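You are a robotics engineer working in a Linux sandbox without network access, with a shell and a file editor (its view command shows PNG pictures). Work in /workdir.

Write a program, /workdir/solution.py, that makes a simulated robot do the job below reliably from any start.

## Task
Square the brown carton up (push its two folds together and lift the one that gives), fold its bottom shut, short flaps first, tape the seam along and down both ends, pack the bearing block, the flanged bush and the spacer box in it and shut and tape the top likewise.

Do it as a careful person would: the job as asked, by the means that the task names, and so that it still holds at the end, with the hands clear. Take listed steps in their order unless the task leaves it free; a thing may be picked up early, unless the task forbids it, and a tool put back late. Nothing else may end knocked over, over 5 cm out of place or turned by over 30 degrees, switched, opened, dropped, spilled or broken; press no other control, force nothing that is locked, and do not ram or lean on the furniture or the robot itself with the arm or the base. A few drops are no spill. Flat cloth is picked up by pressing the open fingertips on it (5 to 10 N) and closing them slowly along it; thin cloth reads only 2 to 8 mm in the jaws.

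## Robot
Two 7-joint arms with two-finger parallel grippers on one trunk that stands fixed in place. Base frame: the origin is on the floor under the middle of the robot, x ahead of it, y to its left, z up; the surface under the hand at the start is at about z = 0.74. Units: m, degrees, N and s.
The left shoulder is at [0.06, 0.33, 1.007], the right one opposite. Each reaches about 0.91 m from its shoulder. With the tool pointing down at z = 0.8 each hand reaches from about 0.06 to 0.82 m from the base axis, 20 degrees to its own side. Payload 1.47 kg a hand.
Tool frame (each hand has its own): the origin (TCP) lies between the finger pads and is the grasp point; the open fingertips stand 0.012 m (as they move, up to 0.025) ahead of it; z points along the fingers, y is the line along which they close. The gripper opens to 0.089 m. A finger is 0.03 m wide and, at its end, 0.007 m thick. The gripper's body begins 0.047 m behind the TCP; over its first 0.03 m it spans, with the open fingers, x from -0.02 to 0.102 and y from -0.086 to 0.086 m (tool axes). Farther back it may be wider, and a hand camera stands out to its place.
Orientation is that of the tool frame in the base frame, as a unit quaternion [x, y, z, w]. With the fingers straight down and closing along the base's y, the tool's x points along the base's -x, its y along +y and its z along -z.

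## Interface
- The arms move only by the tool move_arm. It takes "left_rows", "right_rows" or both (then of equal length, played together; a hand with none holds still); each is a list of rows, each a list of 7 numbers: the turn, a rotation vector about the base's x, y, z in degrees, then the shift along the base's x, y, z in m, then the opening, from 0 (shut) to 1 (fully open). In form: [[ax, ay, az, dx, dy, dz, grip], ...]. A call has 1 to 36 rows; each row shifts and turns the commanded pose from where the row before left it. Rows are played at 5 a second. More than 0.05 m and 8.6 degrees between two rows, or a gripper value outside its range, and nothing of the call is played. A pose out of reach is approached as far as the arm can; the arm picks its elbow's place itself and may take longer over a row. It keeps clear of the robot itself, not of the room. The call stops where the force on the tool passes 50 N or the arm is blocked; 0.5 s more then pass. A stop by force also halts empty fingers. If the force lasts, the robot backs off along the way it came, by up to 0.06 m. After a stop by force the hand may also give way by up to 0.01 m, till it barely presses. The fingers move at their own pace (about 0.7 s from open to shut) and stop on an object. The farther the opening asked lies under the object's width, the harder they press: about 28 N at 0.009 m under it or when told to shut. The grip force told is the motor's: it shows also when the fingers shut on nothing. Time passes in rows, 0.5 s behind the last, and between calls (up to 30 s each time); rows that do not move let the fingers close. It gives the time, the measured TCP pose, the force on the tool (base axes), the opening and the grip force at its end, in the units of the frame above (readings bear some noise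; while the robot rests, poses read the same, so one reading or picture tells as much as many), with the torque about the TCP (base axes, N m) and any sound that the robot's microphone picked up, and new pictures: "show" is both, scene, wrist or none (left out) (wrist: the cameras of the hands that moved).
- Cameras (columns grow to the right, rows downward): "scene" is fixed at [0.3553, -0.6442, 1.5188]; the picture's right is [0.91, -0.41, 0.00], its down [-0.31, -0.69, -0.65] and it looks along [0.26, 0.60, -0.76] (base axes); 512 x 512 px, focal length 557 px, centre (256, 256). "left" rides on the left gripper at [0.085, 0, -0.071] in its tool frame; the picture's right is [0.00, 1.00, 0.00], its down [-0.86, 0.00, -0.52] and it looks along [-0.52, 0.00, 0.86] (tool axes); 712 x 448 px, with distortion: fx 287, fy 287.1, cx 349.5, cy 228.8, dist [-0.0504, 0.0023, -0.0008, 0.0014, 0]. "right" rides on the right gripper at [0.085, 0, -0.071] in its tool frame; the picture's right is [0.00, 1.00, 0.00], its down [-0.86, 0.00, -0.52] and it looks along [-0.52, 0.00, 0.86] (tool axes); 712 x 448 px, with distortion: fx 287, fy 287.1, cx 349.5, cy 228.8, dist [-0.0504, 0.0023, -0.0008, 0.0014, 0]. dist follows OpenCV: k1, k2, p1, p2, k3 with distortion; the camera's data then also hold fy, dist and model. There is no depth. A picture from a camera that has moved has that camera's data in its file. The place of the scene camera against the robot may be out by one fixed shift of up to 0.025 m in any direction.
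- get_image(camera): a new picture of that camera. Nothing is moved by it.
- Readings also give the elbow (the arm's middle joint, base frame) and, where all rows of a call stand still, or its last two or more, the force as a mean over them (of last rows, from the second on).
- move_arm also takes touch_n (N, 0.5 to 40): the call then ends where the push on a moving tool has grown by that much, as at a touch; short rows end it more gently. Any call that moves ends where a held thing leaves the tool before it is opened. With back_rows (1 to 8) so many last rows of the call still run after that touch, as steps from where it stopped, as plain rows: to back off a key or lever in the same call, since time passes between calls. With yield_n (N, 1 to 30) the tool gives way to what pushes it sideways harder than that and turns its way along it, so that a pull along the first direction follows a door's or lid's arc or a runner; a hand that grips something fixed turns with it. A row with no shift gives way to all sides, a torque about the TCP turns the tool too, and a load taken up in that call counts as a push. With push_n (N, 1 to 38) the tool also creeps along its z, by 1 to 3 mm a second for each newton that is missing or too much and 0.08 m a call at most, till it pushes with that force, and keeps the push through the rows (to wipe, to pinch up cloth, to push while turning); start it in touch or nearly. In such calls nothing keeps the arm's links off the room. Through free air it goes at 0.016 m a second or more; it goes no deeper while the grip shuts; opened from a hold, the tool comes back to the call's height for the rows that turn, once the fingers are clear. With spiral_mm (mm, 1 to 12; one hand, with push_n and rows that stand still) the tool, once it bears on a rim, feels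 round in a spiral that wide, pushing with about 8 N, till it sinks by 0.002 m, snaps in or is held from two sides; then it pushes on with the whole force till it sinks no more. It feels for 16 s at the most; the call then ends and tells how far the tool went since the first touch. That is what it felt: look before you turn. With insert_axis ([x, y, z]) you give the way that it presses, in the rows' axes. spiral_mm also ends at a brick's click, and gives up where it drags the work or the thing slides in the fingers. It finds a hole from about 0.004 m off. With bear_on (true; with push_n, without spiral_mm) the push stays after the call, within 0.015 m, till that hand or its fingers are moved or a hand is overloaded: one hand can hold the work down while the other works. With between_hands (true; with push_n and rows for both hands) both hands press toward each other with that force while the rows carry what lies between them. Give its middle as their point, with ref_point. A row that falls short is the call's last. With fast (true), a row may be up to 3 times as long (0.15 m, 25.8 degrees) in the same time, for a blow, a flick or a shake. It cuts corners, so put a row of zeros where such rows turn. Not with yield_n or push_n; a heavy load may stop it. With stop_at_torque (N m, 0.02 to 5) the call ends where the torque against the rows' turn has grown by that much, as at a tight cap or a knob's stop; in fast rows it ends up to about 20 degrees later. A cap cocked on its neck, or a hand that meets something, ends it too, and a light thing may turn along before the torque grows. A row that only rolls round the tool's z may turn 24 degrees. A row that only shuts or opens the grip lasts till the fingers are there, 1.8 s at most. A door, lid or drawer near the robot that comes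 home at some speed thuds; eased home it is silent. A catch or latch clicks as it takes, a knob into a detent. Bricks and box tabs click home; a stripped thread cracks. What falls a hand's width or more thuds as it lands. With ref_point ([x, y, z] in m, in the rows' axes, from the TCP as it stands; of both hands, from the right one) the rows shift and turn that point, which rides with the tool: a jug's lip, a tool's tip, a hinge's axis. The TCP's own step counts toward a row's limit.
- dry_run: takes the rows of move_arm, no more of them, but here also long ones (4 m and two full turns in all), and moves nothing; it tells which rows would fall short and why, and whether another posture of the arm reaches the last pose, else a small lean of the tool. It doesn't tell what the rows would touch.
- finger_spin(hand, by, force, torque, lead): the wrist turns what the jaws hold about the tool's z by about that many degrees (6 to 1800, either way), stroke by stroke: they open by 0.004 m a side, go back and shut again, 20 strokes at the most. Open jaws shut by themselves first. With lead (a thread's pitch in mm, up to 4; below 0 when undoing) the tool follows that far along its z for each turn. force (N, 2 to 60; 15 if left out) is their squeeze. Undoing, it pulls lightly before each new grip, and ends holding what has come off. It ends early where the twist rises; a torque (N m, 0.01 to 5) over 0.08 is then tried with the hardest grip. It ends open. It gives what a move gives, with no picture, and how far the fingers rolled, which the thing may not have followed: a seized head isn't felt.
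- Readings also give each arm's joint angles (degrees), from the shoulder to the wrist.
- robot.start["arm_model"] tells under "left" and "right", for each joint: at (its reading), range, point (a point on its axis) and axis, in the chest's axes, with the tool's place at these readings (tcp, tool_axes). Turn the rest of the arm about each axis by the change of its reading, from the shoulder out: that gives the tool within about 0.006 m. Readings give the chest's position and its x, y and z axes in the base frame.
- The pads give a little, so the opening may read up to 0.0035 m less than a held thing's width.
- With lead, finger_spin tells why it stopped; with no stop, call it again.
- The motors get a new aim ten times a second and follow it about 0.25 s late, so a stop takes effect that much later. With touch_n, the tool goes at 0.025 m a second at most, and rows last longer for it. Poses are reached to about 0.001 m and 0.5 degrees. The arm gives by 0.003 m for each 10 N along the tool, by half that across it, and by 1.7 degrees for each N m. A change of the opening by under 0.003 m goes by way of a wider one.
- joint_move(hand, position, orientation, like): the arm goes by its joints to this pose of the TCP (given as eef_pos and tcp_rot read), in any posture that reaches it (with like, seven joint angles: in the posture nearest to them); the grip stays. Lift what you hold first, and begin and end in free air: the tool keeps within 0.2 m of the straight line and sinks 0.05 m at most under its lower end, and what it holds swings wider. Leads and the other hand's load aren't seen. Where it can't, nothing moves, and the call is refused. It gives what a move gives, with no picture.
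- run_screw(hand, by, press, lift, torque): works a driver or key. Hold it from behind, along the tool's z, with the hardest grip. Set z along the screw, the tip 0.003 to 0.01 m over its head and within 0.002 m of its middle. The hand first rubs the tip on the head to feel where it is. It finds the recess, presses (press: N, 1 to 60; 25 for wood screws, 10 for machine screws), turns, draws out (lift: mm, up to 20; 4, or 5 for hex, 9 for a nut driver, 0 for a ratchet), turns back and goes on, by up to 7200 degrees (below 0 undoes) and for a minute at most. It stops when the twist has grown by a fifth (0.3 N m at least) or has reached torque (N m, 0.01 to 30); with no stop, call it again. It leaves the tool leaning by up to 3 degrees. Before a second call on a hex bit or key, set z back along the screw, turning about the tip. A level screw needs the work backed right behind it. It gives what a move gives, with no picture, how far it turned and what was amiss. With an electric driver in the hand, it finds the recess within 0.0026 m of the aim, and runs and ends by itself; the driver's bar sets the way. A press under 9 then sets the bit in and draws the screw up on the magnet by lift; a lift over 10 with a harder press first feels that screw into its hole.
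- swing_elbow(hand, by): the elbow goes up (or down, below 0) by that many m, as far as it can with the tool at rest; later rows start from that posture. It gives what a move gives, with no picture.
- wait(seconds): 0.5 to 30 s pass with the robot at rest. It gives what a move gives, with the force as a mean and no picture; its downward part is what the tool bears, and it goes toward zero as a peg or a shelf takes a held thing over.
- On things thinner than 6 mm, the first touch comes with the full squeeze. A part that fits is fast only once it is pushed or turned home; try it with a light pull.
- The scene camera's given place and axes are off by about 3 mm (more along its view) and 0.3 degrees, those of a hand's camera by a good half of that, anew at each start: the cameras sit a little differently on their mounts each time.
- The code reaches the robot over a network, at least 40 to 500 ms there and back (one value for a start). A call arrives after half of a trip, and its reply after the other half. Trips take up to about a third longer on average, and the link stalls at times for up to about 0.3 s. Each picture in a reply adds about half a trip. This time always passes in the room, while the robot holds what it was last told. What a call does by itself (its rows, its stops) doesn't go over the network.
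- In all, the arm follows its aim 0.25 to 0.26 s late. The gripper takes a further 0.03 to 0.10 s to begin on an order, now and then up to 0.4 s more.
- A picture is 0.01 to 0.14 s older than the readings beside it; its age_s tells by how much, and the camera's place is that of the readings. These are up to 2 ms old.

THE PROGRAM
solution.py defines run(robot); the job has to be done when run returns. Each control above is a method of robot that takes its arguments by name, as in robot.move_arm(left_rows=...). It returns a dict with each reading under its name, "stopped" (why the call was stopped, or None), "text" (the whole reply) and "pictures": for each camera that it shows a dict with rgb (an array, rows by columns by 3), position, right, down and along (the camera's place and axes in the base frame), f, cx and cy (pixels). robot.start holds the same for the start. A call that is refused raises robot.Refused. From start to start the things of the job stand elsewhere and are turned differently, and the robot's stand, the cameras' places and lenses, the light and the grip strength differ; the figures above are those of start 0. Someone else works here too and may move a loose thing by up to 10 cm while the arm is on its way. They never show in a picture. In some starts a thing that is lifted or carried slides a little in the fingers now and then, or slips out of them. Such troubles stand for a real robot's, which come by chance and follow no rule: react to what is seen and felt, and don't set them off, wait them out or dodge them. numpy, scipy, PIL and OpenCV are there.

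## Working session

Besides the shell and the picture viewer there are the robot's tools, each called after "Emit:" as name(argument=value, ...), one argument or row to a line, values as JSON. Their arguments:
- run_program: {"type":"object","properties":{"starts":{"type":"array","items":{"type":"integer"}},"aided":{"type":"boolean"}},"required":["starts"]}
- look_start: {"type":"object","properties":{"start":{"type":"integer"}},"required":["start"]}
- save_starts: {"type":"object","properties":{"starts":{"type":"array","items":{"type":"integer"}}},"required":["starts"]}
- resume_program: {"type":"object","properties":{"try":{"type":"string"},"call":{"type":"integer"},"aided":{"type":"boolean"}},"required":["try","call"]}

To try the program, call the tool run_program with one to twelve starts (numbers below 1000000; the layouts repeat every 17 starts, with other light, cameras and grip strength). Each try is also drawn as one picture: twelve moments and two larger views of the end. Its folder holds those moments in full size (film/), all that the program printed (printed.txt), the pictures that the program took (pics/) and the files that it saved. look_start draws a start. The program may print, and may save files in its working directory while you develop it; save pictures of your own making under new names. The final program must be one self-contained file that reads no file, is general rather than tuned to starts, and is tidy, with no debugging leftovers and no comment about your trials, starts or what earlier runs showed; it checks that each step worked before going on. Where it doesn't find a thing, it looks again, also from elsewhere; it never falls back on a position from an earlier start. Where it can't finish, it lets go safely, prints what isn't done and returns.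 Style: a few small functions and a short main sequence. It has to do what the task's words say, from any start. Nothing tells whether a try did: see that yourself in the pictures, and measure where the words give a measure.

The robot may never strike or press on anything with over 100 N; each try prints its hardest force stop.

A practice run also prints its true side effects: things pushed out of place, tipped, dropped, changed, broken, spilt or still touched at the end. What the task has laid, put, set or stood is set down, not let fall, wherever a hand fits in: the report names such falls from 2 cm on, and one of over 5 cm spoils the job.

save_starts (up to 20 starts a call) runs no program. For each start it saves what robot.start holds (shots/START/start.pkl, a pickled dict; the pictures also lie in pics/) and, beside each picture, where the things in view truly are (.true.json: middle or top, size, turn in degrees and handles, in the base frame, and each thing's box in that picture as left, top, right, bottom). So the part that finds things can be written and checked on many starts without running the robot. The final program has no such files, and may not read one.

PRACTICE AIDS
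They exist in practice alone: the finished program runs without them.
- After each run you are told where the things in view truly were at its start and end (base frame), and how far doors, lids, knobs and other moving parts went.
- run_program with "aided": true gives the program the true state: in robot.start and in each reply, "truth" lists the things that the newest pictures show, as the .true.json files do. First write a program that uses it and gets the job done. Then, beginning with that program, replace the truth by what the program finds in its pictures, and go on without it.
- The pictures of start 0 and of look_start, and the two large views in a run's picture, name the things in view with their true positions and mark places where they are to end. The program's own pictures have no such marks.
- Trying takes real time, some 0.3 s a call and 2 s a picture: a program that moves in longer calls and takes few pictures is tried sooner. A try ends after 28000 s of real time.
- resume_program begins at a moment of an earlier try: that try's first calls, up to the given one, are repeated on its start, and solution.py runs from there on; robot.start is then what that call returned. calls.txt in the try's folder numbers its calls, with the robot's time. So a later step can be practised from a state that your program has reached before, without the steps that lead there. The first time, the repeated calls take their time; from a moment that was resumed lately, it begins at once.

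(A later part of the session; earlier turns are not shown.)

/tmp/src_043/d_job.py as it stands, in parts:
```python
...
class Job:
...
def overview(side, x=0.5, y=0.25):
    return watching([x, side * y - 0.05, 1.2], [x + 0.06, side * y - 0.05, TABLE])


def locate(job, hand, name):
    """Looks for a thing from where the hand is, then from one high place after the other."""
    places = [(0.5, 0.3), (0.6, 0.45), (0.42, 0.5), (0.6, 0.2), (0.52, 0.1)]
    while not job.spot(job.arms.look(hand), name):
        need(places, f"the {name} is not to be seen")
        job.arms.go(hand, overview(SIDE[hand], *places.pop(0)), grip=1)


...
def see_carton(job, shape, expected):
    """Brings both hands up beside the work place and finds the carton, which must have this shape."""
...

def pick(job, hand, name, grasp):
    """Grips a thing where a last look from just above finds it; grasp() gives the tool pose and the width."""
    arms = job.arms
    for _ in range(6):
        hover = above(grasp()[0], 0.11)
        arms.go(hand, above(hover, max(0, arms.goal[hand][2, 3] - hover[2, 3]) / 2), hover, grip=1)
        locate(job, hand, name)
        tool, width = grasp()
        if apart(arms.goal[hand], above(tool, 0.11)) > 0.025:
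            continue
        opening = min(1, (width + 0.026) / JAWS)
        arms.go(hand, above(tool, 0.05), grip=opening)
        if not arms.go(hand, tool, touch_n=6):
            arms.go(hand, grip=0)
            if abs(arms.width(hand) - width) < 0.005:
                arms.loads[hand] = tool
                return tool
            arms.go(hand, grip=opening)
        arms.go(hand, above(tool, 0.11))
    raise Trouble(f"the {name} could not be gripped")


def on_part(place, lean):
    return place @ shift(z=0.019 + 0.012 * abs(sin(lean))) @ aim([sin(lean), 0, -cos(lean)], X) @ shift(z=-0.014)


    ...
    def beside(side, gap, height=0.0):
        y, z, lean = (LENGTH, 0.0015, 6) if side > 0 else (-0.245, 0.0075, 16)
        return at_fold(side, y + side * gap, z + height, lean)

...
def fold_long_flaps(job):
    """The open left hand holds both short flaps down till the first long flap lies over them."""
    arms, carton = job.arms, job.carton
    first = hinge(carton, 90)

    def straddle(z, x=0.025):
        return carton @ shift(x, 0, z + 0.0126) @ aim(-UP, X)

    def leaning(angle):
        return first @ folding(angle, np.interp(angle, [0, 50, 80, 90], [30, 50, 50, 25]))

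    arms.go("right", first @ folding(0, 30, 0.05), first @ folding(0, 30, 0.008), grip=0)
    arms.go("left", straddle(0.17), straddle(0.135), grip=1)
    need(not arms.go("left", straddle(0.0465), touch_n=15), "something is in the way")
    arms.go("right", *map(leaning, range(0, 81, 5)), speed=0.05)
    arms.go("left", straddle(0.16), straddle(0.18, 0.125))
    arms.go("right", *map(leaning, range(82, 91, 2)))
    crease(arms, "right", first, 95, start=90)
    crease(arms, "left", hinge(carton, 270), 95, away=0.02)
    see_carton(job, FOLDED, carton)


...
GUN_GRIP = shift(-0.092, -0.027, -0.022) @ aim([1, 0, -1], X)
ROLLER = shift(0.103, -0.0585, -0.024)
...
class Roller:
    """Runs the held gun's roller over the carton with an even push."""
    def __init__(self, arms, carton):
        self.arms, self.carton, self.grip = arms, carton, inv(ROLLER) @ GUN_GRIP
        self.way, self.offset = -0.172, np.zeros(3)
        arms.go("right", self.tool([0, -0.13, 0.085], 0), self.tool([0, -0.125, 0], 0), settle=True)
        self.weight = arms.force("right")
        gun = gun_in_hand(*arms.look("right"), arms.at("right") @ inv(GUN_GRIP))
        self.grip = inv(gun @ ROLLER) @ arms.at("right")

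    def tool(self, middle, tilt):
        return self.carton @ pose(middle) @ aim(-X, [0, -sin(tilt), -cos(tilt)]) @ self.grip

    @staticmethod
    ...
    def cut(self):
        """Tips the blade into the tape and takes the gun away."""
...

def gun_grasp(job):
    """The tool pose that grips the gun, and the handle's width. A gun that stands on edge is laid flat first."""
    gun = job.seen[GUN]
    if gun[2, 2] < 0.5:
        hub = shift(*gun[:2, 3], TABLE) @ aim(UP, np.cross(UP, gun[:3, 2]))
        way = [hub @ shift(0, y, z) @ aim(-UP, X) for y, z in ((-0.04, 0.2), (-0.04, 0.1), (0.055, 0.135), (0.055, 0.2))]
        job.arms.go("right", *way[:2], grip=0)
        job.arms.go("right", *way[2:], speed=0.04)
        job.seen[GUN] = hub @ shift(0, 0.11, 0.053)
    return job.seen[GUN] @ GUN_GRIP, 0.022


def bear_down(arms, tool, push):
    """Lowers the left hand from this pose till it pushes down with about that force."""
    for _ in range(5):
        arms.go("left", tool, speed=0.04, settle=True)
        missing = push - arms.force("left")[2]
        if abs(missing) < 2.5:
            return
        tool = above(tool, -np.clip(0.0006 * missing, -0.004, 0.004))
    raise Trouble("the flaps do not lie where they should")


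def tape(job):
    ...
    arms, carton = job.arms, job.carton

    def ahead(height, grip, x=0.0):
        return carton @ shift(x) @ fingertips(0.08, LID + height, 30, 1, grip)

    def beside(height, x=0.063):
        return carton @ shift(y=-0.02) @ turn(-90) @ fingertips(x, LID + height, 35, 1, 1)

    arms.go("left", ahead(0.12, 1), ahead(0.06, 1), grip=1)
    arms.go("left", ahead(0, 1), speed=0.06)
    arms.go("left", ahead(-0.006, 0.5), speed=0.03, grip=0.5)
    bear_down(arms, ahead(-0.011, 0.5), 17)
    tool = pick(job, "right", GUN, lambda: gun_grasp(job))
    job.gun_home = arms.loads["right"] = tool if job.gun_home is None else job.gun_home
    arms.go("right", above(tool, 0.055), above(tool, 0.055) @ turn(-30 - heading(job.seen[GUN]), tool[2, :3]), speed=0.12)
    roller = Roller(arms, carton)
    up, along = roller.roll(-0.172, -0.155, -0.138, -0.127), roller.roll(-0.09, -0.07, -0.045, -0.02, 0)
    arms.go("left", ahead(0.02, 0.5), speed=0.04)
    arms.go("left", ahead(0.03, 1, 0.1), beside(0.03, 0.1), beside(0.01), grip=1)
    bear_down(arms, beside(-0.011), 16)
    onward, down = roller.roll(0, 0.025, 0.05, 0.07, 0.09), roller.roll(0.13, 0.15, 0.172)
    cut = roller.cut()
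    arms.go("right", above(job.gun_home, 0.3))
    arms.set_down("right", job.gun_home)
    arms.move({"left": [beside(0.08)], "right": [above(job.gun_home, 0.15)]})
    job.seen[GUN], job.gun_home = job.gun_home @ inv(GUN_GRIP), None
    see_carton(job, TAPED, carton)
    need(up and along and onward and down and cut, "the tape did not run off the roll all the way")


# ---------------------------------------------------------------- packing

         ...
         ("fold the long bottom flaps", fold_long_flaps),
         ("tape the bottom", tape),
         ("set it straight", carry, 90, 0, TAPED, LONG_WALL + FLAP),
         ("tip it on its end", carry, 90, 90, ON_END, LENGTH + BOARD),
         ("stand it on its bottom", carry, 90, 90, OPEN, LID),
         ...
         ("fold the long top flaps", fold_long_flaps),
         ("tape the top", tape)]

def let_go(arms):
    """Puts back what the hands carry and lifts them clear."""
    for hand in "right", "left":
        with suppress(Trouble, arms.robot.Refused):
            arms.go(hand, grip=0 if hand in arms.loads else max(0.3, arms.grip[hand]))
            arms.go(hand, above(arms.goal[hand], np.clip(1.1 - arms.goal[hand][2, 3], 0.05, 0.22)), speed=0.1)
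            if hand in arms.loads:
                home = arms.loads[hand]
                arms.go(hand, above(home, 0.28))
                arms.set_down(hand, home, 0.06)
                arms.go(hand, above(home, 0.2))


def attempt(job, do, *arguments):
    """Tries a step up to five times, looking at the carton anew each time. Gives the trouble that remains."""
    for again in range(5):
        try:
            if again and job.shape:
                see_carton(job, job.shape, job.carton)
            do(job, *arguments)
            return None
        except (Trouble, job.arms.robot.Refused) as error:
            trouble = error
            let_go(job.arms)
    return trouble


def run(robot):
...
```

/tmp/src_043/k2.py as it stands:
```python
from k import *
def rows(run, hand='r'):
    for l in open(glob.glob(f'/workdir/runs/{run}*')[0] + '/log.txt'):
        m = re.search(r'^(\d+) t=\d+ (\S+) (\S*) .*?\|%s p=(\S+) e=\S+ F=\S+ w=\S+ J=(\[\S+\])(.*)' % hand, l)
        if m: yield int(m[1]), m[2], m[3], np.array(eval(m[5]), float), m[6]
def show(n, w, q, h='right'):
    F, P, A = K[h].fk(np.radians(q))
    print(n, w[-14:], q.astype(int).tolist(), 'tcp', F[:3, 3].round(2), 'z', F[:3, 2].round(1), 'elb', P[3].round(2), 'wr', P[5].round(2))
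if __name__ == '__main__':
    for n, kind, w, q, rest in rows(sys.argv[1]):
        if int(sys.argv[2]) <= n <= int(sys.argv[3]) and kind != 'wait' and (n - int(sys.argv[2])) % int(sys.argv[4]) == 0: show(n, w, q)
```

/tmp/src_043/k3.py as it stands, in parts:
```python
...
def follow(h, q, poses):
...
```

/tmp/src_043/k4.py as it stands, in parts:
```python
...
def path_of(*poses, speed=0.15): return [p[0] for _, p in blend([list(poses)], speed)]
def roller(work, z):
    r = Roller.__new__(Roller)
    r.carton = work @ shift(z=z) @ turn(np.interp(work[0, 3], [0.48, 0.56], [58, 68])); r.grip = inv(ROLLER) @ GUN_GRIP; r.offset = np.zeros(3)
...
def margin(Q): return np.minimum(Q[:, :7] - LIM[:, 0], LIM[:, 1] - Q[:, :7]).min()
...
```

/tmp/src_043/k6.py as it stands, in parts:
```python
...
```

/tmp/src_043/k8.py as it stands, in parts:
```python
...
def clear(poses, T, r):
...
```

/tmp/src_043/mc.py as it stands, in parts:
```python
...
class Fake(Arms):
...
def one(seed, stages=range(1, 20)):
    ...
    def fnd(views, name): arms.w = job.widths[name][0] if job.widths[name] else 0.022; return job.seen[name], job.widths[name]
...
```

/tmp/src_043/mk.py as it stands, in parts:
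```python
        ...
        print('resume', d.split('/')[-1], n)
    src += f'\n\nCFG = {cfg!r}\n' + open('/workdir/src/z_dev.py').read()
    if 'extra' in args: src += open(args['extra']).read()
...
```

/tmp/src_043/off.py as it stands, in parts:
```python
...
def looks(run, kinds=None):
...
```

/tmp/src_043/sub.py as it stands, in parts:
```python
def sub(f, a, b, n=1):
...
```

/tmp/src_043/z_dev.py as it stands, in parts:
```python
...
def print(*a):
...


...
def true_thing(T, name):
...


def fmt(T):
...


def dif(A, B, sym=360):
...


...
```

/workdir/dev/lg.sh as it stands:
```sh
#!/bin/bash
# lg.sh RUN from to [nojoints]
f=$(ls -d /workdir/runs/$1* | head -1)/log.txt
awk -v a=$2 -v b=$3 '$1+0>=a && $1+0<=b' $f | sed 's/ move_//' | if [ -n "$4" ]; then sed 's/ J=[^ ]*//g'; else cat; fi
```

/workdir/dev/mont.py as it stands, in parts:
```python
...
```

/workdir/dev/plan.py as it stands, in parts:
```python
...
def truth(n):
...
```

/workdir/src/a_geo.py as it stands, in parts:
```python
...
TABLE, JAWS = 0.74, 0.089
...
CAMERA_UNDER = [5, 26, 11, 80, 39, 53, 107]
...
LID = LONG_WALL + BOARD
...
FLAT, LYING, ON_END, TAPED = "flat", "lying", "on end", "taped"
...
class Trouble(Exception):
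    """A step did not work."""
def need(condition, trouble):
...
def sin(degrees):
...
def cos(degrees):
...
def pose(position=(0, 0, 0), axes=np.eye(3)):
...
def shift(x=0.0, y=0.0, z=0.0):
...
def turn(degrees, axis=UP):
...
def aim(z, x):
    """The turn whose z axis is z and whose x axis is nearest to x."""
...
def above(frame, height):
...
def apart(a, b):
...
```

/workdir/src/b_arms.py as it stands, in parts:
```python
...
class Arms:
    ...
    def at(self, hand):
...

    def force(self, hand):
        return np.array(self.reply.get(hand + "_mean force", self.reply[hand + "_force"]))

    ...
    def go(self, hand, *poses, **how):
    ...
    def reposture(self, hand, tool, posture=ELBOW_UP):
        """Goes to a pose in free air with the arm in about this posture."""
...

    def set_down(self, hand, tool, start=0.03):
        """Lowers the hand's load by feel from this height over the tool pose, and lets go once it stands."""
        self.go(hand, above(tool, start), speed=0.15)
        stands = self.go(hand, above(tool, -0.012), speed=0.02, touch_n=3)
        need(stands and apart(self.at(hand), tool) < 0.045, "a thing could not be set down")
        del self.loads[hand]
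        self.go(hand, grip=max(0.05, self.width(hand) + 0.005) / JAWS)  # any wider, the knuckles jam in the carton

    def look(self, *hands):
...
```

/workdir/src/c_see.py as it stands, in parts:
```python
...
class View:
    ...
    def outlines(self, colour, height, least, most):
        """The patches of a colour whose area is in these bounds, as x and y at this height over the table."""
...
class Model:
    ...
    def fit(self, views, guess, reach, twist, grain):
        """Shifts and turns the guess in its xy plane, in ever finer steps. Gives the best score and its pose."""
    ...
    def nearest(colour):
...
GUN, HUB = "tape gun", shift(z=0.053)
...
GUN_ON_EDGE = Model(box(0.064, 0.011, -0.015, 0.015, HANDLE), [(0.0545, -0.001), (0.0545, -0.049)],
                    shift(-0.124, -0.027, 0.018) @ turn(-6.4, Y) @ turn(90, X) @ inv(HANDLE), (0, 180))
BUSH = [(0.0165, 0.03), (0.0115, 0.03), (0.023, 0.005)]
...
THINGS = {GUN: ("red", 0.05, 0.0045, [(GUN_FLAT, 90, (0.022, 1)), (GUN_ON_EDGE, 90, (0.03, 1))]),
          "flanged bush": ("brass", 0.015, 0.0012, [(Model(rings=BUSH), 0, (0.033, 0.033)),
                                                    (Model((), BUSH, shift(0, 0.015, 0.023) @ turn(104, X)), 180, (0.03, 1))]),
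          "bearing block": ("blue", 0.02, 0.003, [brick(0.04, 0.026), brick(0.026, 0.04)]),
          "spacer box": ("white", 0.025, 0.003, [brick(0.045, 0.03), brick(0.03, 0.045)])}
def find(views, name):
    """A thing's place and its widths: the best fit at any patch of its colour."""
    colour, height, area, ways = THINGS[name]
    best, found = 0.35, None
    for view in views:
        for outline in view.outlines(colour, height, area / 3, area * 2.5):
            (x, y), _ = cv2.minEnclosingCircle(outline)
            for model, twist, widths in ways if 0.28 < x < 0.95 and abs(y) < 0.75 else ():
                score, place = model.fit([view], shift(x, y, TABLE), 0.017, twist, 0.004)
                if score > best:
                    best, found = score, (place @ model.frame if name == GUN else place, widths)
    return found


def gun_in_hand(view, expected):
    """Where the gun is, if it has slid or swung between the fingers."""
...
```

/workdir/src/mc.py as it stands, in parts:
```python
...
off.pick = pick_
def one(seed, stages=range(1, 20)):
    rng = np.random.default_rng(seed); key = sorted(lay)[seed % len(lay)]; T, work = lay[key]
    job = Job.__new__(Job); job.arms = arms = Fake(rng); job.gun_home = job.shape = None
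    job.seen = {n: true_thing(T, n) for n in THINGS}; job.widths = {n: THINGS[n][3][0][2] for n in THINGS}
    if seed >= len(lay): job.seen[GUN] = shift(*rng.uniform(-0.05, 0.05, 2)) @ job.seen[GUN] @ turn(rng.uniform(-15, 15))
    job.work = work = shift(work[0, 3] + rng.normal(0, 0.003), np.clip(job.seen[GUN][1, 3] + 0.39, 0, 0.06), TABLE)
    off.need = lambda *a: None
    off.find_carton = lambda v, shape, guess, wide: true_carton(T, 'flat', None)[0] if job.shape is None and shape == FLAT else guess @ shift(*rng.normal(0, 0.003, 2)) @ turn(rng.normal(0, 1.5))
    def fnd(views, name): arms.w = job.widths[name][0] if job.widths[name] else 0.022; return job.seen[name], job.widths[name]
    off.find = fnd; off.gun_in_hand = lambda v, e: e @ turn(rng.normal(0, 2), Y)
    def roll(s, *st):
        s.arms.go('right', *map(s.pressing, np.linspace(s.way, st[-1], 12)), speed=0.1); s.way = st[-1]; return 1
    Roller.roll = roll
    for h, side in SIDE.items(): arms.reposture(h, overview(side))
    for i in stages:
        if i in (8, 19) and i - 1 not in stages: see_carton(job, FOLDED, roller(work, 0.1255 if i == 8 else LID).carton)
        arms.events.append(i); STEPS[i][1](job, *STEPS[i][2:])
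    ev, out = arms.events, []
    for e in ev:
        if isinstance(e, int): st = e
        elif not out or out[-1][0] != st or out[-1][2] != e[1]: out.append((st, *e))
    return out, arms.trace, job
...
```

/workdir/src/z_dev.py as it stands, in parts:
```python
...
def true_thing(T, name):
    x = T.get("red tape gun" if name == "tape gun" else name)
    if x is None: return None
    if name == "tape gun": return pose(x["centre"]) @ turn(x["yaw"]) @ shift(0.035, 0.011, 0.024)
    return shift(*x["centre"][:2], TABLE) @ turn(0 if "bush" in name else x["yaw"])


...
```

```bash
cd /workdir/src && python3 - <<'E'
from sub import *
sub('c_see.py', "shift(-0.124, -0.027, 0.018) @ turn(-6.4, Y)", "shift(z=0.018) @ turn(-6.4, Y)")
sub('c_see.py', "(place @ model.frame if name == GUN else place, widths)", "(place, widths)")
sub('z_dev.py', "shift(0.035, 0.011, 0.024)", "shift(0.035, 0.011, -0.029)")
cut('d_job.py', "def pick(", "def on_part", '''def pick(job, hand, name, grasp):
    """Grips a thing where a last look from just above finds it; grasp() gives the tool pose and the width."""
    arms, top = job.arms, job.arms.goal[hand][2, 3]
    for _ in range(6):
        hover = above(grasp()[0], 0.11)
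        high = above(hover, max(0, top - hover[2, 3]) / 2)
        arms.go(hand, high, hover, grip=1)
        locate(job, hand, name)
        tool, width = grasp()
        if apart(arms.goal[hand], above(tool, 0.11)) < 0.025 and arms.take(hand, tool, width):
            return tool
        arms.go(hand, high)
    raise Trouble(f"the {name} could not be gripped")


''')
sub('b_arms.py', "    def set_down(", '''    def take(self, hand, tool, width):
        """Comes down on a thing of this width and grips it at the tool pose. Tells whether it is held."""
        opening = min(1, (width + 0.026) / JAWS)
        self.go(hand, above(tool, 0.05), grip=opening)
        if not self.go(hand, tool, touch_n=6):
            self.go(hand, grip=0)
            if abs(self.width(hand) - width) < 0.005:
                self.loads[hand] = tool
                return True
            self.go(hand, grip=opening)
        self.go(hand, above(tool, 0.11))
        return False

    def set_down(''')
sub('d_job.py', '''        self.way, self.offset = -0.172, np.zeros(3)
        arms.go("right", self.tool([0, -0.13, 0.085], 0), self.tool([0, -0.125, 0], 0), settle=True)
        self.weight = arms.force("right")
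        gun = gun_in_hand(*arms.look("right"), arms.at("right") @ inv(GUN_GRIP))
        self.grip = inv(gun @ ROLLER) @ arms.at("right")

    def tool(self, middle, tilt):
        return self.carton @ pose(middle) @ aim(-X, [0, -sin(tilt), -cos(tilt)]) @ self.grip
''', '''        self.way, self.offset, self.weight = -0.172, np.zeros(3), None
        self.ready = self.tool([0, -0.13, 0.085], 0)

    def tool(self, middle, tilt):
        return self.carton @ pose(middle) @ aim(-X, [0, -sin(tilt), -cos(tilt)]) @ self.grip

    def begin(self):
        """Lowers the gun beside the end wall, weighs it and sees how it sits in the fingers."""
        self.arms.reposture("right", self.ready, CAMERA_UNDER)
        self.arms.go("right", self.tool([0, -0.125, 0], 0), settle=True)
        self.weight = self.arms.force("right")
        gun = gun_in_hand(*self.arms.look("right"), self.arms.at("right") @ inv(GUN_GRIP))
        self.grip = inv(gun @ ROLLER) @ self.arms.at("right")
''')
cut('d_job.py', "def gun_grasp", "def bear_down", '''def take_gun(job):
    """Grips the gun by its handle. One that stands on edge is tipped onto its side first."""
    arms = job.arms

    def grasp():
        place, (width, _) = job.seen[GUN], job.widths[GUN]
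        return place @ HUB @ GUN_GRIP if width < 0.026 else on_part(place @ shift(0.04), 45), width

    tool = pick(job, "right", GUN, grasp)
    if job.widths[GUN][0] > 0.026:
        edge = job.seen[GUN] @ shift(y=0.029)
        arms.go("right", *[edge @ turn(-angle, X) @ inv(edge) @ tool for angle in range(10, 41, 10)], speed=0.02)
        del arms.loads["right"]
        arms.go("right", grip=0.6)
        arms.go("right", arms.goal["right"] @ shift(0, 0.015, -0.05), speed=0.02)
        raise Trouble("the tape gun stood on edge")
    job.gun_home = arms.loads["right"] = tool if job.gun_home is None else job.gun_home
    arms.go("right", above(tool, 0.22), speed=0.12)


''')
sub('d_job.py', '''    arms, carton = job.arms, job.carton

    def ahead''', '''    arms, carton, roller = job.arms, job.carton, Roller(job.arms, job.carton)

    def ahead''')
sub('d_job.py', '''    arms.go("left", ahead(0.12, 1), ahead(0.06, 1), grip=1)
''', '''    arms.reposture("right", roller.ready, CAMERA_UNDER)
    arms.go("left", ahead(0.12, 1), ahead(0.06, 1), grip=1)
''')
cut('d_job.py', '''    tool = pick(job, "right", GUN, lambda''', "    up, along = ", '''    take_gun(job)
    arms.go("right", roller.ready)
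    need(np.allclose(arms.reply["right_joint angles"], CAMERA_UNDER, atol=70), "the wrist has wound up")
    roller.begin()
''')
cut('d_job.py', '''    cut = roller.cut()''', "# ---------------------------------------------------------------- packing", '''    need(roller.cut() and up and along and onward and down, "the tape did not run off the roll all the way")
    arms.go("left", beside(0.08))
    job.shape = TAPED


def put_gun_back(job):
    if "right" not in job.arms.loads:
        take_gun(job)
    job.arms.go("right", above(job.gun_home, 0.3))
    job.arms.set_down("right", job.gun_home)
    job.arms.go("right", above(job.gun_home, 0.11))
    locate(job, "right", GUN)
    see_carton(job, TAPED, job.carton)
    job.gun_home = None


''')
sub('d_job.py', '''         ("tape the bottom", tape),
''', '''         ("tape the bottom", tape),
         ("put the gun back", put_gun_back),
''')
sub('d_job.py', '''("tape the top", tape)]''', '''("tape the top", tape),
         ("put the gun back again", put_gun_back)]''')
sub('d_job.py', '''                arms.go(hand, above(home, 0.28))
''', '''                arms.go(hand, above(home, 0.3))
                arms.reposture(hand, arms.goal[hand])
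''')
sub('d_job.py', '''            let_go(job.arms)
    return trouble''', '''            let_go(job.arms)
            if job.arms.loads:
                break
    return trouble''')
# Monte Carlo
s = open('mc.py').read()
s = s.replace("range(1, 20)", "range(1, 22)").replace("(8, 19)", "(8, 20)")
s = s.replace("    def force(s", "    reply = property(lambda s: {'right_joint angles': s.q['right']})\n    def force(s")
s = s.replace("off.need = lambda *a: None", "off.need = lambda ok, why: not ok and 'wound' in why and arms.events.append(('WOUND', 'x', '', ''))")
s = s.replace("def fnd(views, name): arms.w = job.widths[name][0] if job.widths[name] else 0.022; return job.seen[name], job.widths[name]", "truth = {GUN: shift(*rng.uniform(-0.07, 0.07, 2)) @ job.seen[GUN] @ turn(rng.uniform(-20, 20))} if seed // 16 % 2 else {}\n    def fnd(views, name): return truth.get(name, job.seen[name]), job.widths[name]")
open('mc.py', 'w').write(s)
E
./mk.py; python3 chk.py; export OMP_NUM_THREADS=1 OPENBLAS_NUM_THREADS=1; time python3 mc.py 160 "[8,9,20,21]"
```

```text
1130 lines; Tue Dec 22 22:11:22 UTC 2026
undefined [] unused ['_', 'run', '__init__']
8 WOUND x   2 [2, 152]
8 tape:821 l J7 end 1 [21]
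8 tape:821 l J7 mid 13 [1, 5, 33, 37, 53, 69]
8 tape:825/take_gun:796 r J1 end 1 [152]
8 tape:826 r far end 1 [2]
20 WOUND x   2 [20, 126]
20 tape:821 l J7 end 8 [5, 21, 37, 53, 85, 101]
20 tape:821 l J7 mid 7 [17, 33, 65, 69, 113, 129]
20 tape:826 r far end 1 [20]
20 tape:833 r J7 mid 4 [70, 88, 90, 150]
21 put_gun_back:842 r J6 end 2 [16, 112]
21 put_gun_back:842 r J7 end 8 [33, 53, 79, 81, 83, 113]
21 put_gun_back:842 r far end 2 [17, 117]
real	1m1.695s
user	1m59.803s
sys	0m0.228s
```

```bash
cd /workdir/src && cat > t11.py <<'E'
from mc import *
for seed in 16,33,53,79,17,3,4:
    out, tr, job = one(seed, [8,9,20,21]); 
    tr=[(w,Q) for w,h,Q in tr if h=='right']; i=max(i for i,(w,Q) in enumerate(tr) if 'JOINT' in w and 'begin' in w)
    print(seed, fmt(job.work), *[Q[-1,:7].round().astype(int) for w,Q in tr[i:] if re.search(r'begin.*JOINT|tape:833|put_gun_back:842', w)], [Q for w,Q in tr if 'cut' in w][-1][-1,:7].round().astype(int))
E
python3 t11.py | sed 's/  */ /g'
```

```text
16 (0.563,0.000,0.0) [ 5 27 11 79 39 53 107] [ 49 -1 28 146 66 -40 88] [ 51 16 30 148 57 -60 98] [ 121 -81 -32 32 91 -95 -172] [ 46 -10 23 122 130 -24 26]
33 (0.594,0.000,0.0) [ 5 34 10 68 36 55 111] [ 44 3 28 141 62 -40 88] [ 47 19 29 143 54 -59 96] [ 146 -74 -45 19 90 -87 -175] [ 38 -5 26 117 130 -23 23]
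53 (0.606,0.000,0.0) [ 9 38 5 62 39 59 110] [ 43 2 27 142 60 -37 88] [ 46 18 28 144 51 -57 97] [ 97 -80 -53 95 103 -80 -175] [ 36 -5 25 115 139 -22 11]
79 (0.558,0.000,0.0) [ 6 24 10 83 40 51 108] [ 49 0 30 144 68 -43 88] [ 52 18 31 146 59 -62 98] [ 124 -78 -46 38 90 -89 -175] [ 45 -10 26 124 123 -25 35]
17 (0.590,0.000,0.0) [ 5 32 11 71 37 55 110] [-23 -38 81 132 148 3 19] [-27 -56 93 135 162 9 21] [ 134 -78 -52 41 90 -80 -172] [ 30 -10 32 120 139 -19 14]
3 (0.566,0.000,0.0) [ 5 28 11 77 39 53 108] [-14 -24 83 149 50 -21 116] [-36 -31 112 151 45 -33 130] [ 12 -9 -29 129 7 14 -14] [ 4 -31 54 143 45 7 122]
4 (0.558,0.001,0.0) [ 5 25 11 82 40 51 108] [-14 -33 81 150 38 -14 132] [-28 -41 104 152 39 -25 142] [ 41 -25 -52 134 -3 19 -23] [ 5 -32 54 143 35 7 132]
```

```bash
cd /workdir/src && cat > t12.py <<'E'
from mc import *
from k8 import clear
END = [5, -32, 54, 140, 40, 10, 127]
def f(seed):
    out, tr, job = one(seed, [20]); q = job.arms.q['right']; r = Roller(job.arms, job.carton); T = lay[sorted(lay)[seed % 16]][0]
    end = job.arms.goal['right']
    if seed % 10 == 9: q = np.degrees(ik('right', end, np.radians([160, 60, -100, 130, 80, 30, 100]))[0])
    res = []
    for target, like in (above(end, 0.05), END), (above(r.ready, 0.04), CAMERA_UNDER), (shift(0.1, -0.2, 0.05) @ end, [0, -20, 20, 140, 30, 20, 120]):
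        b = nearest('right', target, like)[1]
        poses = [K['right'].fk(np.radians(x))[0] for x in np.linspace(q, b, 12)]
        dev = max(norm(p[:3, 3] - l) for p, l in zip(poses, np.linspace(end[:3, 3], target[:3, 3], 12)))
        D = follow('right', b, path_of(target, above(job.gun_home, 0.25), job.gun_home))
        res.append([*clear(poses + path_of(target, above(job.gun_home, 0.25)), T, r)[1:], dev, D[:, 7].max() > 0.004, margin(D), *b])
    return res
if __name__ == '__main__':
    with multiprocessing.Pool(2) as p: R = np.array(p.map(f, range(160)))
    inner = np.arange(160) % 10 == 9
    for k in range(3): print(k, 'clear', R[~inner, k, :2].min(0), R[inner, k, :2].min(0), 'dev', R[~inner, k, 2].max().round(2), R[inner, k, 2].max().round(2), 'bad', R[:, k, 3].sum(), np.percentile(R[:, k, 4], [2, 10]), R[:, k, 5:].mean(0).round())
E
export OMP_NUM_THREADS=1 OPENBLAS_NUM_THREADS=1; python3 t12.py
```

```text
0 clear [0.002 0.036] [-0.038  0.092] dev 0.1 0.34 bad 0.0 [12.613 17.425] [  1. -37.  52. 136.  37.  19. 130.]
1 clear [0.03  0.009] [-0.075  0.052] dev 0.21 0.3 bad 0.0 [14.596 24.56 ] [  6.  25.  10.  74.  37.  56. 113.]
2 clear [-0.043  0.036] [-0.04   0.092] dev 0.13 0.32 bad 0.0 [13.957 22.37 ] [ 19. -36.   8. 146.  40.  22.  97.]
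```

```bash
cd /workdir/src && python3 - <<'E' | sed 's/  */ /g'
from k2 import *
for d in sorted(glob.glob('/workdir/runs/04[02]*'))+['043_start27']:
    run = d.split('/')[-1]; R=list(rows(run)); s=''
    for a,b in zip(R,R[1:]):
        if '__init__' in a[2] and '__init__' not in b[2]: s+=f' | {a[3][[0,2]].astype(int)}'
        if 'cut' in a[2] and 'cut' not in b[2]: s+=f'->{a[3].astype(int)}'
    if s: print(run[1:3],run[9:],s)
E
```

```text
40 1 | [10 11] | [8 9]->[ 8 -35 48 142 19 7 135]
40 11 | [10 11] | [8 9]->[ 8 -35 48 142 19 7 135]
40 15 | [18 -1]->[ -6 -57 63 131 30 30 152] | [10 9]->[ -7 -64 76 139 41 21 150]
40 3 | [11 3]->[ 4 -40 53 141 13 11 148]
40 4 | [ 0 19] | [ 3 12]
40 7 | [20 -3]->[ -5 -39 63 134 14 12 150]
40 8 | [8 8]->[ 8 -39 48 139 15 15 146]
42 17 | [ 24 -14]->[ 4 -42 53 141 14 13 148] | [ 23 -12]->[ 2 -42 63 150 27 2 143]
42 19 | [ 22 -12]->[ 7 -38 48 138 11 15 150] | [ 22 -11]->[ 4 -37 57 148 22 3 144]
42 20 | [10 4]->[ 6 -42 52 142 17 11 145]
42 22 | [8 7]->[ 7 -45 52 144 25 12 138]
42 24 | [19 -2]->[-10 -43 66 130 18 19 150] | [22 -5]->[-10 -42 74 140 24 5 148]
42 25 | [8 8]->[ 6 -43 52 142 18 13 144] | [8 8]->[ 2 -38 60 147 31 4 137]
42 28 | [ 8 12]->[ -7 -42 64 132 17 17 149] | [ 9 12]->[-10 -42 74 140 24 5 149]
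42 29 | [18 -5]->[ 6 -40 52 141 10 12 151]
42 30 | [ 1 17]->[ 4 -40 52 139 22 16 141] | [ 1 16]->[ 1 -41 63 147 49 5 122]
42 31 | [-8 29]->[ 0 -45 55 138 38 18 128] | [-8 29]->[ -5 -47 68 144 62 10 114]
42 33 | [15 -2]->[ -2 -43 59 138 17 16 147] | [14 0]->[ -4 -42 66 146 21 4 148]
43 27 | [-9 27]->[ -3 -56 62 137 34 23 142] | [-1 20]->[ -4 -50 69 143 36 13 146]
```

```bash
cd /workdir/src && sed -i 's/^CAMERA_UNDER = .*/CAMERA_UNDER = [8, 26, 7, 80, 41, 53, 107]/' a_geo.py && cat > x3.py <<'E'

def drop(job):
    arms = job.arms
    job.carton = job.work @ shift(z=LID) @ turn(68)
    arms.reposture("right", Roller(arms, job.carton).ready, CAMERA_UNDER)
    take_gun(job)
    tool = job.gun_home; axis = job.seen[GUN][:3, 0]
    arms.go("right", above(pose(tool[:3, 3], (turn(80, axis) @ tool)[:3, :3]), 0.12), above(pose(tool[:3, 3], (turn(80, axis) @ tool)[:3, :3]), 0.07), speed=0.1)
    del arms.loads["right"]
    arms.go("right", grip=1)
    arms.go("right", arms.goal["right"] @ shift(z=-0.05))
    arms.go("right", above(arms.goal["right"], 0.15), overview(-1))

def recover(job):
    job.arms.reposture("right", Roller(job.arms, job.carton).ready, CAMERA_UNDER)
    take_gun(job)
    job.arms.go("right", above(job.gun_home, 0.3))
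    job.arms.set_down("right", job.gun_home)
    job.arms.go("right", above(job.gun_home, 0.11))
    locate(job, "right", GUN)

STEPS = [STEPS[0], ("drop", drop), ("recover", recover)]
E
cat > t13.py <<'E'
from off import *
for run in '043_start32', '042_start26':
    for L in looks(run, [GUN]):
        x = L['truth'].get('red tape gun')
        if not x: continue
        sc = []
        for m, tw, w in THINGS[GUN][3]:
            sc.append(max([0] + [m.fit([v], shift(*cv2.minEnclosingCircle(o)[0], TABLE), 0.017, tw, 0.004)[0] for v in L['pics'] for o in v.outlines('red', 0.05, 0.0015, 0.011)]))
        r = find(L['pics'], GUN)
        t = true_thing(L['truth'], GUN) if x['tilt'] < 20 else shift(*x['handles'][0][:2], TABLE) @ turn(x['yaw'])
        print(L['n'], x['tilt'], np.round(sc, 2), r and r[1][0], dif(t, r and r[0]), end='; ')
    print()
E
python3 t13.py; ./mk.py extra=x3.py
```

```text
5 0 [0.46 0.23] 0.022 [3.5,-6.1,0.4]; 158 0 [0.53 0.15] 0.022 [4.5,-4.3,0.1]; 181 0 [0.47 0.19] 0.022 [5.1,-3.5,-0.4]; 184 0 [0.52 0.19] 0.022 [3.8,-4.0,0.1]; 413 0 [0.51 0.19] 0.022 [4.2,-3.7,0.5]; 485 90 [0.13 0.39] 0.03 [8.2,-2.7,-1.2]; 488 90 [0.2  0.39] 0.03 [7.2,-4.5,-0.9]; 491 90 [0.14 0.48] 0.03 [8.5,-4.7,-0.9]; 501 90 [0.13 0.3 ] None n/a; 504 90 [0.17 0.45] 0.03 [8.5,-2.6,-1.7]; 509 90 [0.12 0.44] 0.03 [8.2,-3.1,-0.3]; 514 90 [0.09 0.46] 0.03 [7.3,-3.1,-0.7]; 519 90 [0.11 0.46] 0.03 [7.7,-3.5,-0.7]; 524 90 [0.14 0.45] 0.03 [7.5,-3.8,-0.5]; 553 90 [0.17 0.22] None n/a; 556 90 [0.17 0.34] None n/a; 
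5 0 [0.55 0.21] 0.022 [-0.6,-1.2,-0.2]; 175 0 [0.56 0.2 ] 0.022 [-0.8,-1.6,0.2]; 197 90 [0.12 0.42] 0.03 [3.9,0.2,-1.1]; 200 90 [0.15 0.48] 0.03 [5.4,0.0,-1.0]; 203 90 [0.14 0.48] 0.03 [6.5,-1.3,-1.1]; 206 90 [0.2  0.45] 0.03 [4.5,-1.0,-1.1]; 209 90 [0 0] None n/a; 232 90 [0.12 0.42] 0.03 [4.3,-0.3,-1.1]; 235 90 [0.13 0.48] 0.03 [5.6,0.3,-1.0]; 238 90 [0.14 0.45] 0.03 [9.1,-1.8,-1.1]; 241 90 [0.2  0.45] 0.03 [4.7,-1.2,-1.1]; 244 90 [0 0] None n/a; 267 90 [0.09 0.42] 0.03 [4.5,0.2,-1.4]; 270 90 [0.13 0.48] 0.03 [5.4,0.6,-1.1]; 273 90 [0.16 0.48] 0.03 [6.1,-1.5,-1.1]; 276 90 [0.21 0.45] 0.03 [4.3,-0.3,-1.5]; 279 90 [0 0] None n/a; 302 90 [0.1  0.42] 0.03 [4.4,-0.1,-1.1]; 305 90 [0.12 0.47] 0.03 [5.2,0.5,-1.0]; 308 90 [0.14 0.48] 0.03 [6.2,-1.3,-1.1]; 311 90 [0.2  0.45] 0.03 [4.6,-0.4,-1.5]; 314 90 [0.15 0.22] None n/a; 
1152 lines; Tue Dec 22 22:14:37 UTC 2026
```

Emit:
run_program(
  starts=[1,9,10],
  aided=true,
)

```text
start 1: the program ran to its end; ended at 90 s after 45 calls; force stops 0; side effects: none; picture: runs/044_start1/film.png
truly, at the start (base frame, m): brown carton middle [0.66, -0.108, 0.742], turned -90.0 degrees; bearing block middle [0.745, 0.161, 0.753], turned -142.0 degrees; brown carton inside top [0.616, -0.108, 0.818], turned -90.0 degrees; flanged bush middle [0.544, 0.131, 0.755], turned -24.0 degrees; spacer box middle [0.529, 0.208, 0.755], turned -3.0 degrees; brown carton left bottom flap middle [0.575, -0.084, 0.748], turned to 0.0 degrees (shut 90.0, open 0.0); brown carton front bottom flap middle [0.571, -0.109, 0.742], turned to 0.0 degrees (shut 90.0, open 0.0); brown carton back bottom flap middle [0.572, -0.259, 0.751], turned to 0.0 degrees (shut 90.0, open 0.0); brown carton right bottom flap middle [0.576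, -0.284, 0.744], turned to -0.0 degrees (shut 90.0, open 0.0); brown carton left wall middle [0.66, -0.083, 0.748], turned to 2.0 degrees (shut 90.0, open 0.0); brown carton left top flap middle [0.745, -0.083, 0.748], turned to 0.0 degrees (shut 90.0, open 0.0)
truly, at the end (base frame, m): brown carton middle [0.66, -0.108, 0.742], turned -90.0 degrees; bearing block middle [0.745, 0.161, 0.753], turned -142.0 degrees; brown carton inside top [0.616, -0.108, 0.818], turned -90.0 degrees; flanged bush middle [0.544, 0.131, 0.755], turned -24.0 degrees; spacer box middle [0.529, 0.208, 0.755], turned -3.0 degrees; red tape gun middle [0.794, -0.475, 0.769], turned 24.0 degrees; brown carton right top flap middle [0.746, -0.283, 0.744], turned to -0.0 degrees (shut 90.0, open 0.0); brown carton right wall middle [0.661, -0.283, 0.744], turned to 2.0 degrees (shut 90.0, open 0.0); brown carton back top flap middle [0.75, -0.258, 0.751], turned to 0.0 degrees (shut 90.0, open 0.0); brown carton back wall middle [0.661, -0.258, 0.751], turned to 178.0 degrees (shut 90.0, open 0.0); brown carton right bottom flap middle [0.576, -0.284, 0.744], turned to -0.0 degrees (shut 90.0, open 0.0); brown carton back bottom flap middle [0.572, -0.259, 0.751], turned to 0.0 degrees (shut 90.0, open 0.0); brown carton front top flap middle [0.749, -0.108, 0.742], turned to 0.0 degrees (shut 90.0, open 0.0)
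truly, parts that move: brown carton left bottom flap turns from 90 (shut) to 0 (open) degrees: 0 at the start, 0 to 0 on the way, 0 at the end; brown carton front bottom flap turns from 90 (shut) to 0 (open) degrees: 0 at the start, 0 to 0 on the way, 0 at the end; brown carton back bottom flap turns from 90 (shut) to 0 (open) degrees: 0 at the start, 0 to 0 on the way, 0 at the end; brown carton right bottom flap turns from 90 (shut) to 0 (open) degrees: -0 at the start, -0 to -0 on the way, -0 at the end; brown carton left wall turns from 90 (shut) to 0 (open) degrees: 2 at the start, 2 to 2 on the way, 2 at the end; brown carton left top flap turns from 90 (shut) to 0 (open) degrees: 0 at the start, 0 to 0 on the way, 0 at the end; brown carton back wall turns from 90 (shut) to 0 (open) degrees: 178 at the start, 178 to 178 on the way, 178 at the end; brown carton right wall turns from 90 (shut) to 0 (open) degrees: 2 at the start, 2 to 2 on the way, 2 at the end
DONE call 45 t=89

start 9: the program ran to its end; ended at 207 s after 132 calls; force stops 0; side effects: none; picture: runs/044_start9/film.png
truly, at the start (base frame, m): brown carton middle [0.578, -0.019, 0.742], turned -118.0 degrees; bearing block middle [0.649, 0.303, 0.753], turned -60.0 degrees; brown carton inside top [0.539, 0.002, 0.818], turned -118.0 degrees; flanged bush middle [0.397, 0.287, 0.755], turned -172.0 degrees; spacer box middle [0.624, 0.175, 0.755], turned -163.0 degrees; brown carton back bottom flap middle [0.43, -0.11, 0.751], turned to 0.0 degrees (shut 90.0, open 0.0); brown carton right bottom flap middle [0.421, -0.134, 0.744], turned to -0.0 degrees (shut 90.0, open 0.0); brown carton back wall middle [0.508, -0.151, 0.751], turned to 178.0 degrees (shut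 90.0, open 0.0); brown carton front bottom flap middle [0.5, 0.023, 0.742], turned to 0.0 degrees (shut 90.0, open 0.0); brown carton left bottom flap middle [0.515, 0.043, 0.748], turned to 0.0 degrees (shut 90.0, open 0.0); brown carton back top flap middle [0.586, -0.193, 0.751], turned to 0.0 degrees (shut 90.0, open 0.0); brown carton left wall middle [0.59, 0.003, 0.748], turned to 2.0 degrees (shut 90.0, open 0.0); brown carton front top flap middle [0.657, -0.061, 0.742], turned to 0.0 degrees (shut 90.0, open 0.0); brown carton left top flap middle [0.665, -0.037, 0.748], turned to 0.0 degrees (shut 90.0, open 0.0); red tape gun middle [0.562, -0.359, 0.769], turned -3.0 degrees
truly, at the end (base frame, m): brown carton middle [0.578, -0.019, 0.742], turned -118.0 degrees; bearing block middle [0.649, 0.303, 0.753], turned -60.0 degrees; brown carton inside top [0.539, 0.002, 0.818], turned -118.0 degrees; flanged bush middle [0.397, 0.287, 0.755], turned -172.0 degrees; spacer box middle [0.624, 0.175, 0.755], turned -163.0 degrees; brown carton back wall middle [0.508, -0.151, 0.751], turned to 178.0 degrees (shut 90.0, open 0.0); brown carton back bottom flap middle [0.43, -0.11, 0.751], turned to 0.0 degrees (shut 90.0, open 0.0); brown carton back top flap middle [0.586, -0.193, 0.751], turned to 0.0 degrees (shut 90.0, open 0.0); brown carton left wall middle [0.59, 0.003, 0.748], turned to 2.0 degrees (shut 90.0, open 0.0); brown carton front bottom flap middle [0.5, 0.023, 0.742], turned to 0.0 degrees (shut 90.0, open 0.0); brown carton left bottom flap middle [0.515, 0.043, 0.748], turned to 0.0 degrees (shut 90.0, open 0.0); brown carton front top flap middle [0.657, -0.061, 0.742], turned to 0.0 degrees (shut 90.0, open 0.0); brown carton left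 top flap middle [0.665, -0.037, 0.748], turned to 0.0 degrees (shut 90.0, open 0.0)
truly, parts that move: brown carton back bottom flap turns from 90 (shut) to 0 (open) degrees: 0 at the start, 0 to 0 on the way, 0 at the end; brown carton right bottom flap turns from 90 (shut) to 0 (open) degrees: -0 at the start, -0 to -0 on the way, -0 at the end; brown carton back wall turns from 90 (shut) to 0 (open) degrees: 178 at the start, 178 to 178 on the way, 178 at the end; brown carton front bottom flap turns from 90 (shut) to 0 (open) degrees: 0 at the start, 0 to 0 on the way, 0 at the end; brown carton left bottom flap turns from 90 (shut) to 0 (open) degrees: 0 at the start, 0 to 0 on the way, 0 at the end; brown carton back top flap turns from 90 (shut) to 0 (open) degrees: 0 at the start, 0 to 0 on the way, 0 at the end; brown carton left wall turns from 90 (shut) to 0 (open) degrees: 2 at the start, 2 to 2 on the way, 2 at the end; brown carton front top flap turns from 90 (shut) to 0 (open) degrees: 0 at the start, 0 to 0 on the way, 0 at the end
TROUBLE 36 recover Trouble('the tape gun is not to be seen') ['recover:1145', 'take_gun:787']
TROUBLE 59 recover Trouble('the tape gun is not to be seen') ['recover:1145', 'take_gun:787']
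TROUBLE 82 recover Trouble('the tape gun is not to be seen') ['recover:1145', 'take_gun:787']
TROUBLE 105 recover Trouble('the tape gun is not to be seen') ['recover:1145', 'take_gun:787']
TROUBLE 128 recover Trouble('the tape gun is not to be seen') ['recover:1145', 'take_gun:787']
GAVE UP 2 recover the tape gun is not to be seen

start 10: the program ran to its end; ended at 188 s after 108 calls; force stops 2, the hardest at 50 N; side effects: none; picture: runs/044_start10/film.png
truly, at the start (base frame, m): brown carton middle [0.529, -0.14, 0.742], turned -71.0 degrees; bearing block middle [0.446, 0.059, 0.753], turned 19.0 degrees; brown carton inside top [0.487, -0.154, 0.818], turned -71.0 degrees; flanged bush middle [0.58, 0.078, 0.755], turned 158.0 degrees; spacer box middle [0.586, 0.226, 0.755], turned -86.0 degrees; brown carton left bottom flap middle [0.44, -0.144, 0.748], turned to 0.0 degrees (shut 90.0, open 0.0); brown carton front bottom flap middle [0.445, -0.169, 0.742], turned to 0.0 degrees (shut 90.0, open 0.0); brown carton back bottom flap middle [0.493, -0.311, 0.751], turned to 0.0 degrees (shut 90.0, open 0.0); brown carton left wall middle [0.521, -0.116, 0.748], turned to 2.0 degrees (shut 90.0, open 0.0); brown carton right bottom flap middle [0.505, -0.333, 0.744], turned to -0.0 degrees (shut 90.0, open 0.0); brown carton back wall middle [0.577, -0.282, 0.751], turned to 178.0 degrees (shut 90.0, open 0.0); brown carton right wall middle [0.586, -0.306, 0.744], turned to 2.0 degrees (shut 90.0, open 0.0); brown carton left top flap middle [0.601, -0.089, 0.748], turned to 0.0 degrees (shut 90.0, open 0.0); brown carton front top flap middle [0.613, -0.111, 0.742], turned to 0.0 degrees (shut 90.0, open 0.0); brown carton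 back top flap middle [0.662, -0.253, 0.751], turned to 0.0 degrees (shut 90.0, open 0.0); brown carton right top flap middle [0.666, -0.278, 0.744], turned to -0.0 degrees (shut 90.0, open 0.0)
truly, at the end (base frame, m): brown carton middle [0.529, -0.14, 0.742], turned -71.0 degrees; bearing block middle [0.446, 0.059, 0.753], turned 19.0 degrees; brown carton inside top [0.487, -0.154, 0.818], turned -71.0 degrees; flanged bush middle [0.58, 0.078, 0.755], turned 158.0 degrees; spacer box middle [0.586, 0.226, 0.755], turned -86.0 degrees; red tape gun middle [0.469, -0.572, 0.769], turned 53.0 degrees; brown carton right bottom flap middle [0.505, -0.333, 0.744], turned to -0.0 degrees (shut 90.0, open 0.0); brown carton back bottom flap middle [0.493, -0.311, 0.751], turned to 0.0 degrees (shut 90.0, open 0.0); brown carton right wall middle [0.586, -0.306, 0.744], turned to 2.0 degrees (shut 90.0, open 0.0); brown carton back wall middle [0.577, -0.282, 0.751], turned to 178.0 degrees (shut 90.0, open 0.0); brown carton right top flap middle [0.666, -0.278, 0.744], turned to -0.0 degrees (shut 90.0, open 0.0); brown carton back top flap middle [0.662, -0.253, 0.751], turned to 0.0 degrees (shut 90.0, open 0.0)
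truly, parts that move: brown carton left bottom flap turns from 90 (shut) to 0 (open) degrees: 0 at the start, 0 to 0 on the way, 0 at the end; brown carton front bottom flap turns from 90 (shut) to 0 (open) degrees: 0 at the start, 0 to 0 on the way, 0 at the end; brown carton back bottom flap turns from 90 (shut) to 0 (open) degrees: 0 at the start, 0 to 0 on the way, 0 at the end; brown carton left wall turns from 90 (shut) to 0 (open) degrees: 2 at the start, 2 to 2 on the way, 2 at the end; brown carton right bottom flap turns from 90 (shut) to 0 (open) degrees: -0 at the start, -0 to -0 on the way, -0 at the end; brown carton back wall turns from 90 (shut) to 0 (open) degrees: 178 at the start, 178 to 178 on the way, 178 at the end; brown carton right wall turns from 90 (shut) to 0 (open) degrees: 2 at the start, 2 to 2 on the way, 2 at the end; brown carton left top flap turns from 90 (shut) to 0 (open) degrees: 0 at the start, 0 to 0 on the way, 0 at the end
TROUBLE 17 drop Trouble('stopped in row 2 (right hand): the arm was blocked (hand on something outside); the commanded pose is now the measured one') ['drop:1140', 'go:193']
TROUBLE 37 drop Trouble('stopped in row 2 (right hand): the force on the tool passed its limit at 50 N (the readings are from after the stop); the commanded pose is now the mea ['drop:1140', 'go:193']
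TROUBLE 58 drop Trouble('stopped in row 2 (right hand): the arm was blocked (hand on something outside); the commanded pose is now the measured one') ['drop:1140', 'go:193']
TROUBLE 79 drop Trouble('stopped in row 2 (right hand): the arm was blocked (hand on something outside); the commanded pose is now the measured one') ['drop:1140', 'go:193']
TROUBLE 103 drop Trouble('stopped in row 2 (right hand): the force on the tool passed its limit at 50 N (the readings are from after the stop); the commanded pose is now the mea ['drop:1140', 'go:193']
GAVE UP 1 drop stopped in row 2 (right hand): the force on the tool passed its limit at 50 N (the readings are from after the stop); the commanded pose is now the measured one
```

```bash
cd /workdir/src && cat > t10.py <<'E'
from off import *
ims=[]
for run in '044_start1', '044_start9':
  for L in list(looks(run + '/../' + run if 0 else run.replace('start1','start1/../044_start1'), [GUN]))[:0]: pass
E
cd ..; grep -h "see .* gun\|thud" runs/044_start1/log.txt | cut -c1-150; grep -h "see .* gun\|thud" runs/044_start9/log.txt | head -9| cut -c1-150; dev/lg.sh 044_start9 7 14 | cut -c1-150; ls runs/044_start9/pics | grep png | head -12 | xargs; python3 dev/mont.py 3 420 $(ls runs/044_start9/pics/*right.png | sed -n 4,9p)
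```

```text
  see 5 tape gun true None vis (0.823,-0.452,23.4) (0.022, 1) n/a [0.55, 0.27, 0.21]
  see 9 tape gun true (0.820,-0.452,24.0) vis (0.823,-0.452,23.8) (0.022, 1) [2.4,-1.5,-0.2] [0.54, 0.22, 0.13]
  see 28 tape gun true (0.782,-0.442,32.0) vis (0.785,-0.442,32.0) (0.022, 1) [2.6,-1.1,0.0] [0.43, 0.14, 0.13]
  see 32 tape gun true (0.782,-0.442,32.0) vis (0.784,-0.442,31.7) (0.022, 1) [2.4,-0.9,-0.3] [0.54, 0.16, 0.12]
  see 45 tape gun true (0.821,-0.451,24.0) vis (0.824,-0.452,23.4) (0.022, 1) [1.6,-1.7,-0.6] [0.54, 0.22, 0.13]
  see 5 tape gun true (0.598,-0.350,-3.0) vis (0.598,-0.351,-2.8) (0.022, 1) [0.5,-1.6,0.2] [0.54, 0.22, 0.2]
  see 9 tape gun true (0.598,-0.350,-3.0) vis (0.598,-0.351,-2.8) (0.022, 1) [0.5,-1.2,0.2] [0.54, 0.21, 0.17]
17 t=42 move_ drop:1141 |r p=[0.478,-0.299,1.09] e=[0,1,-1],0 F=[-0.7,0.5,-0.1] w=88.6/0.0 J=[3,-39,2,147,-3,33,7] heard thud SOUND
  see 21 tape gun true (0.447,-0.467,-36.0) vis None None n/a []
  see 24 tape gun true (0.447,-0.467,-36.0) vis None None n/a [0.25, 0.11]
  see 27 tape gun true (0.447,-0.467,-36.0) vis None None n/a []
  see 30 tape gun true (0.447,-0.467,-36.0) vis None None n/a []
  see 33 tape gun true (0.447,-0.467,-36.0) vis None None n/a []
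  see 36 tape gun true None vis None None n/a []
7 t=21 take_gun:787/pick:505 |r p=[0.508,-0.374,0.882] e=[3,0,1],0 F=[-1.1,0.5,0.0] w=88.8/0.0 J=[23,-3,-31,164,-6,-26,0]
8 t=22 pick:506/locate:463 |r p=[0.508,-0.374,0.882] e=[3,0,1],0 F=[-0.3,-0.2,0.3] w=88.8/0.1 J=[22,-3,-31,164,-7,-26,0]
9 t=22 get_i pick:506/locate:463
10 t=25 pick:508/take:209 |r p=[0.505,-0.372,0.82] e=[0,1,-1],0 F=[-0.4,1.1,0.3] w=47.5/0.0 J=[19,17,-31,162,-16,-43,13]
11 t=28 pick:508/take:210 |r p=[0.505,-0.373,0.77] e=[1,1,-1],0 F=[-0.3,0.8,-0.5] w=47.5/0.0 J=[16,32,-26,158,-15,-54,16]
12 t=29 pick:508/take:211 |r p=[0.505,-0.373,0.77] e=[1,0,-1],0 F=[-0.0,-0.1,0.2] w=22.0/23.7 J=[16,32,-26,158,-15,-54,16]
13 t=32 drop:1135/take_gun:796 |r p=[0.505,-0.372,0.989] e=[1,2,-2],1 F=[-0.2,0.2,-4.2] w=22.0/24.2 J=[-3,-26,0,160,13,2,-14]
14 t=36 drop:1137 |r p=[0.507,-0.372,0.839] e=[2,1,-2],0 F=[-0.5,-0.9,-3.9] w=22.0/24.0 J=[64,-86,-108,150,26,8,-48]
000_left.png 000_right.png 000_scene.png 005_left.png 006_right.png 012_right.png 028_right.png 031_right.png 035_right.png 039_right.png 043_right.png 046_right.png
```

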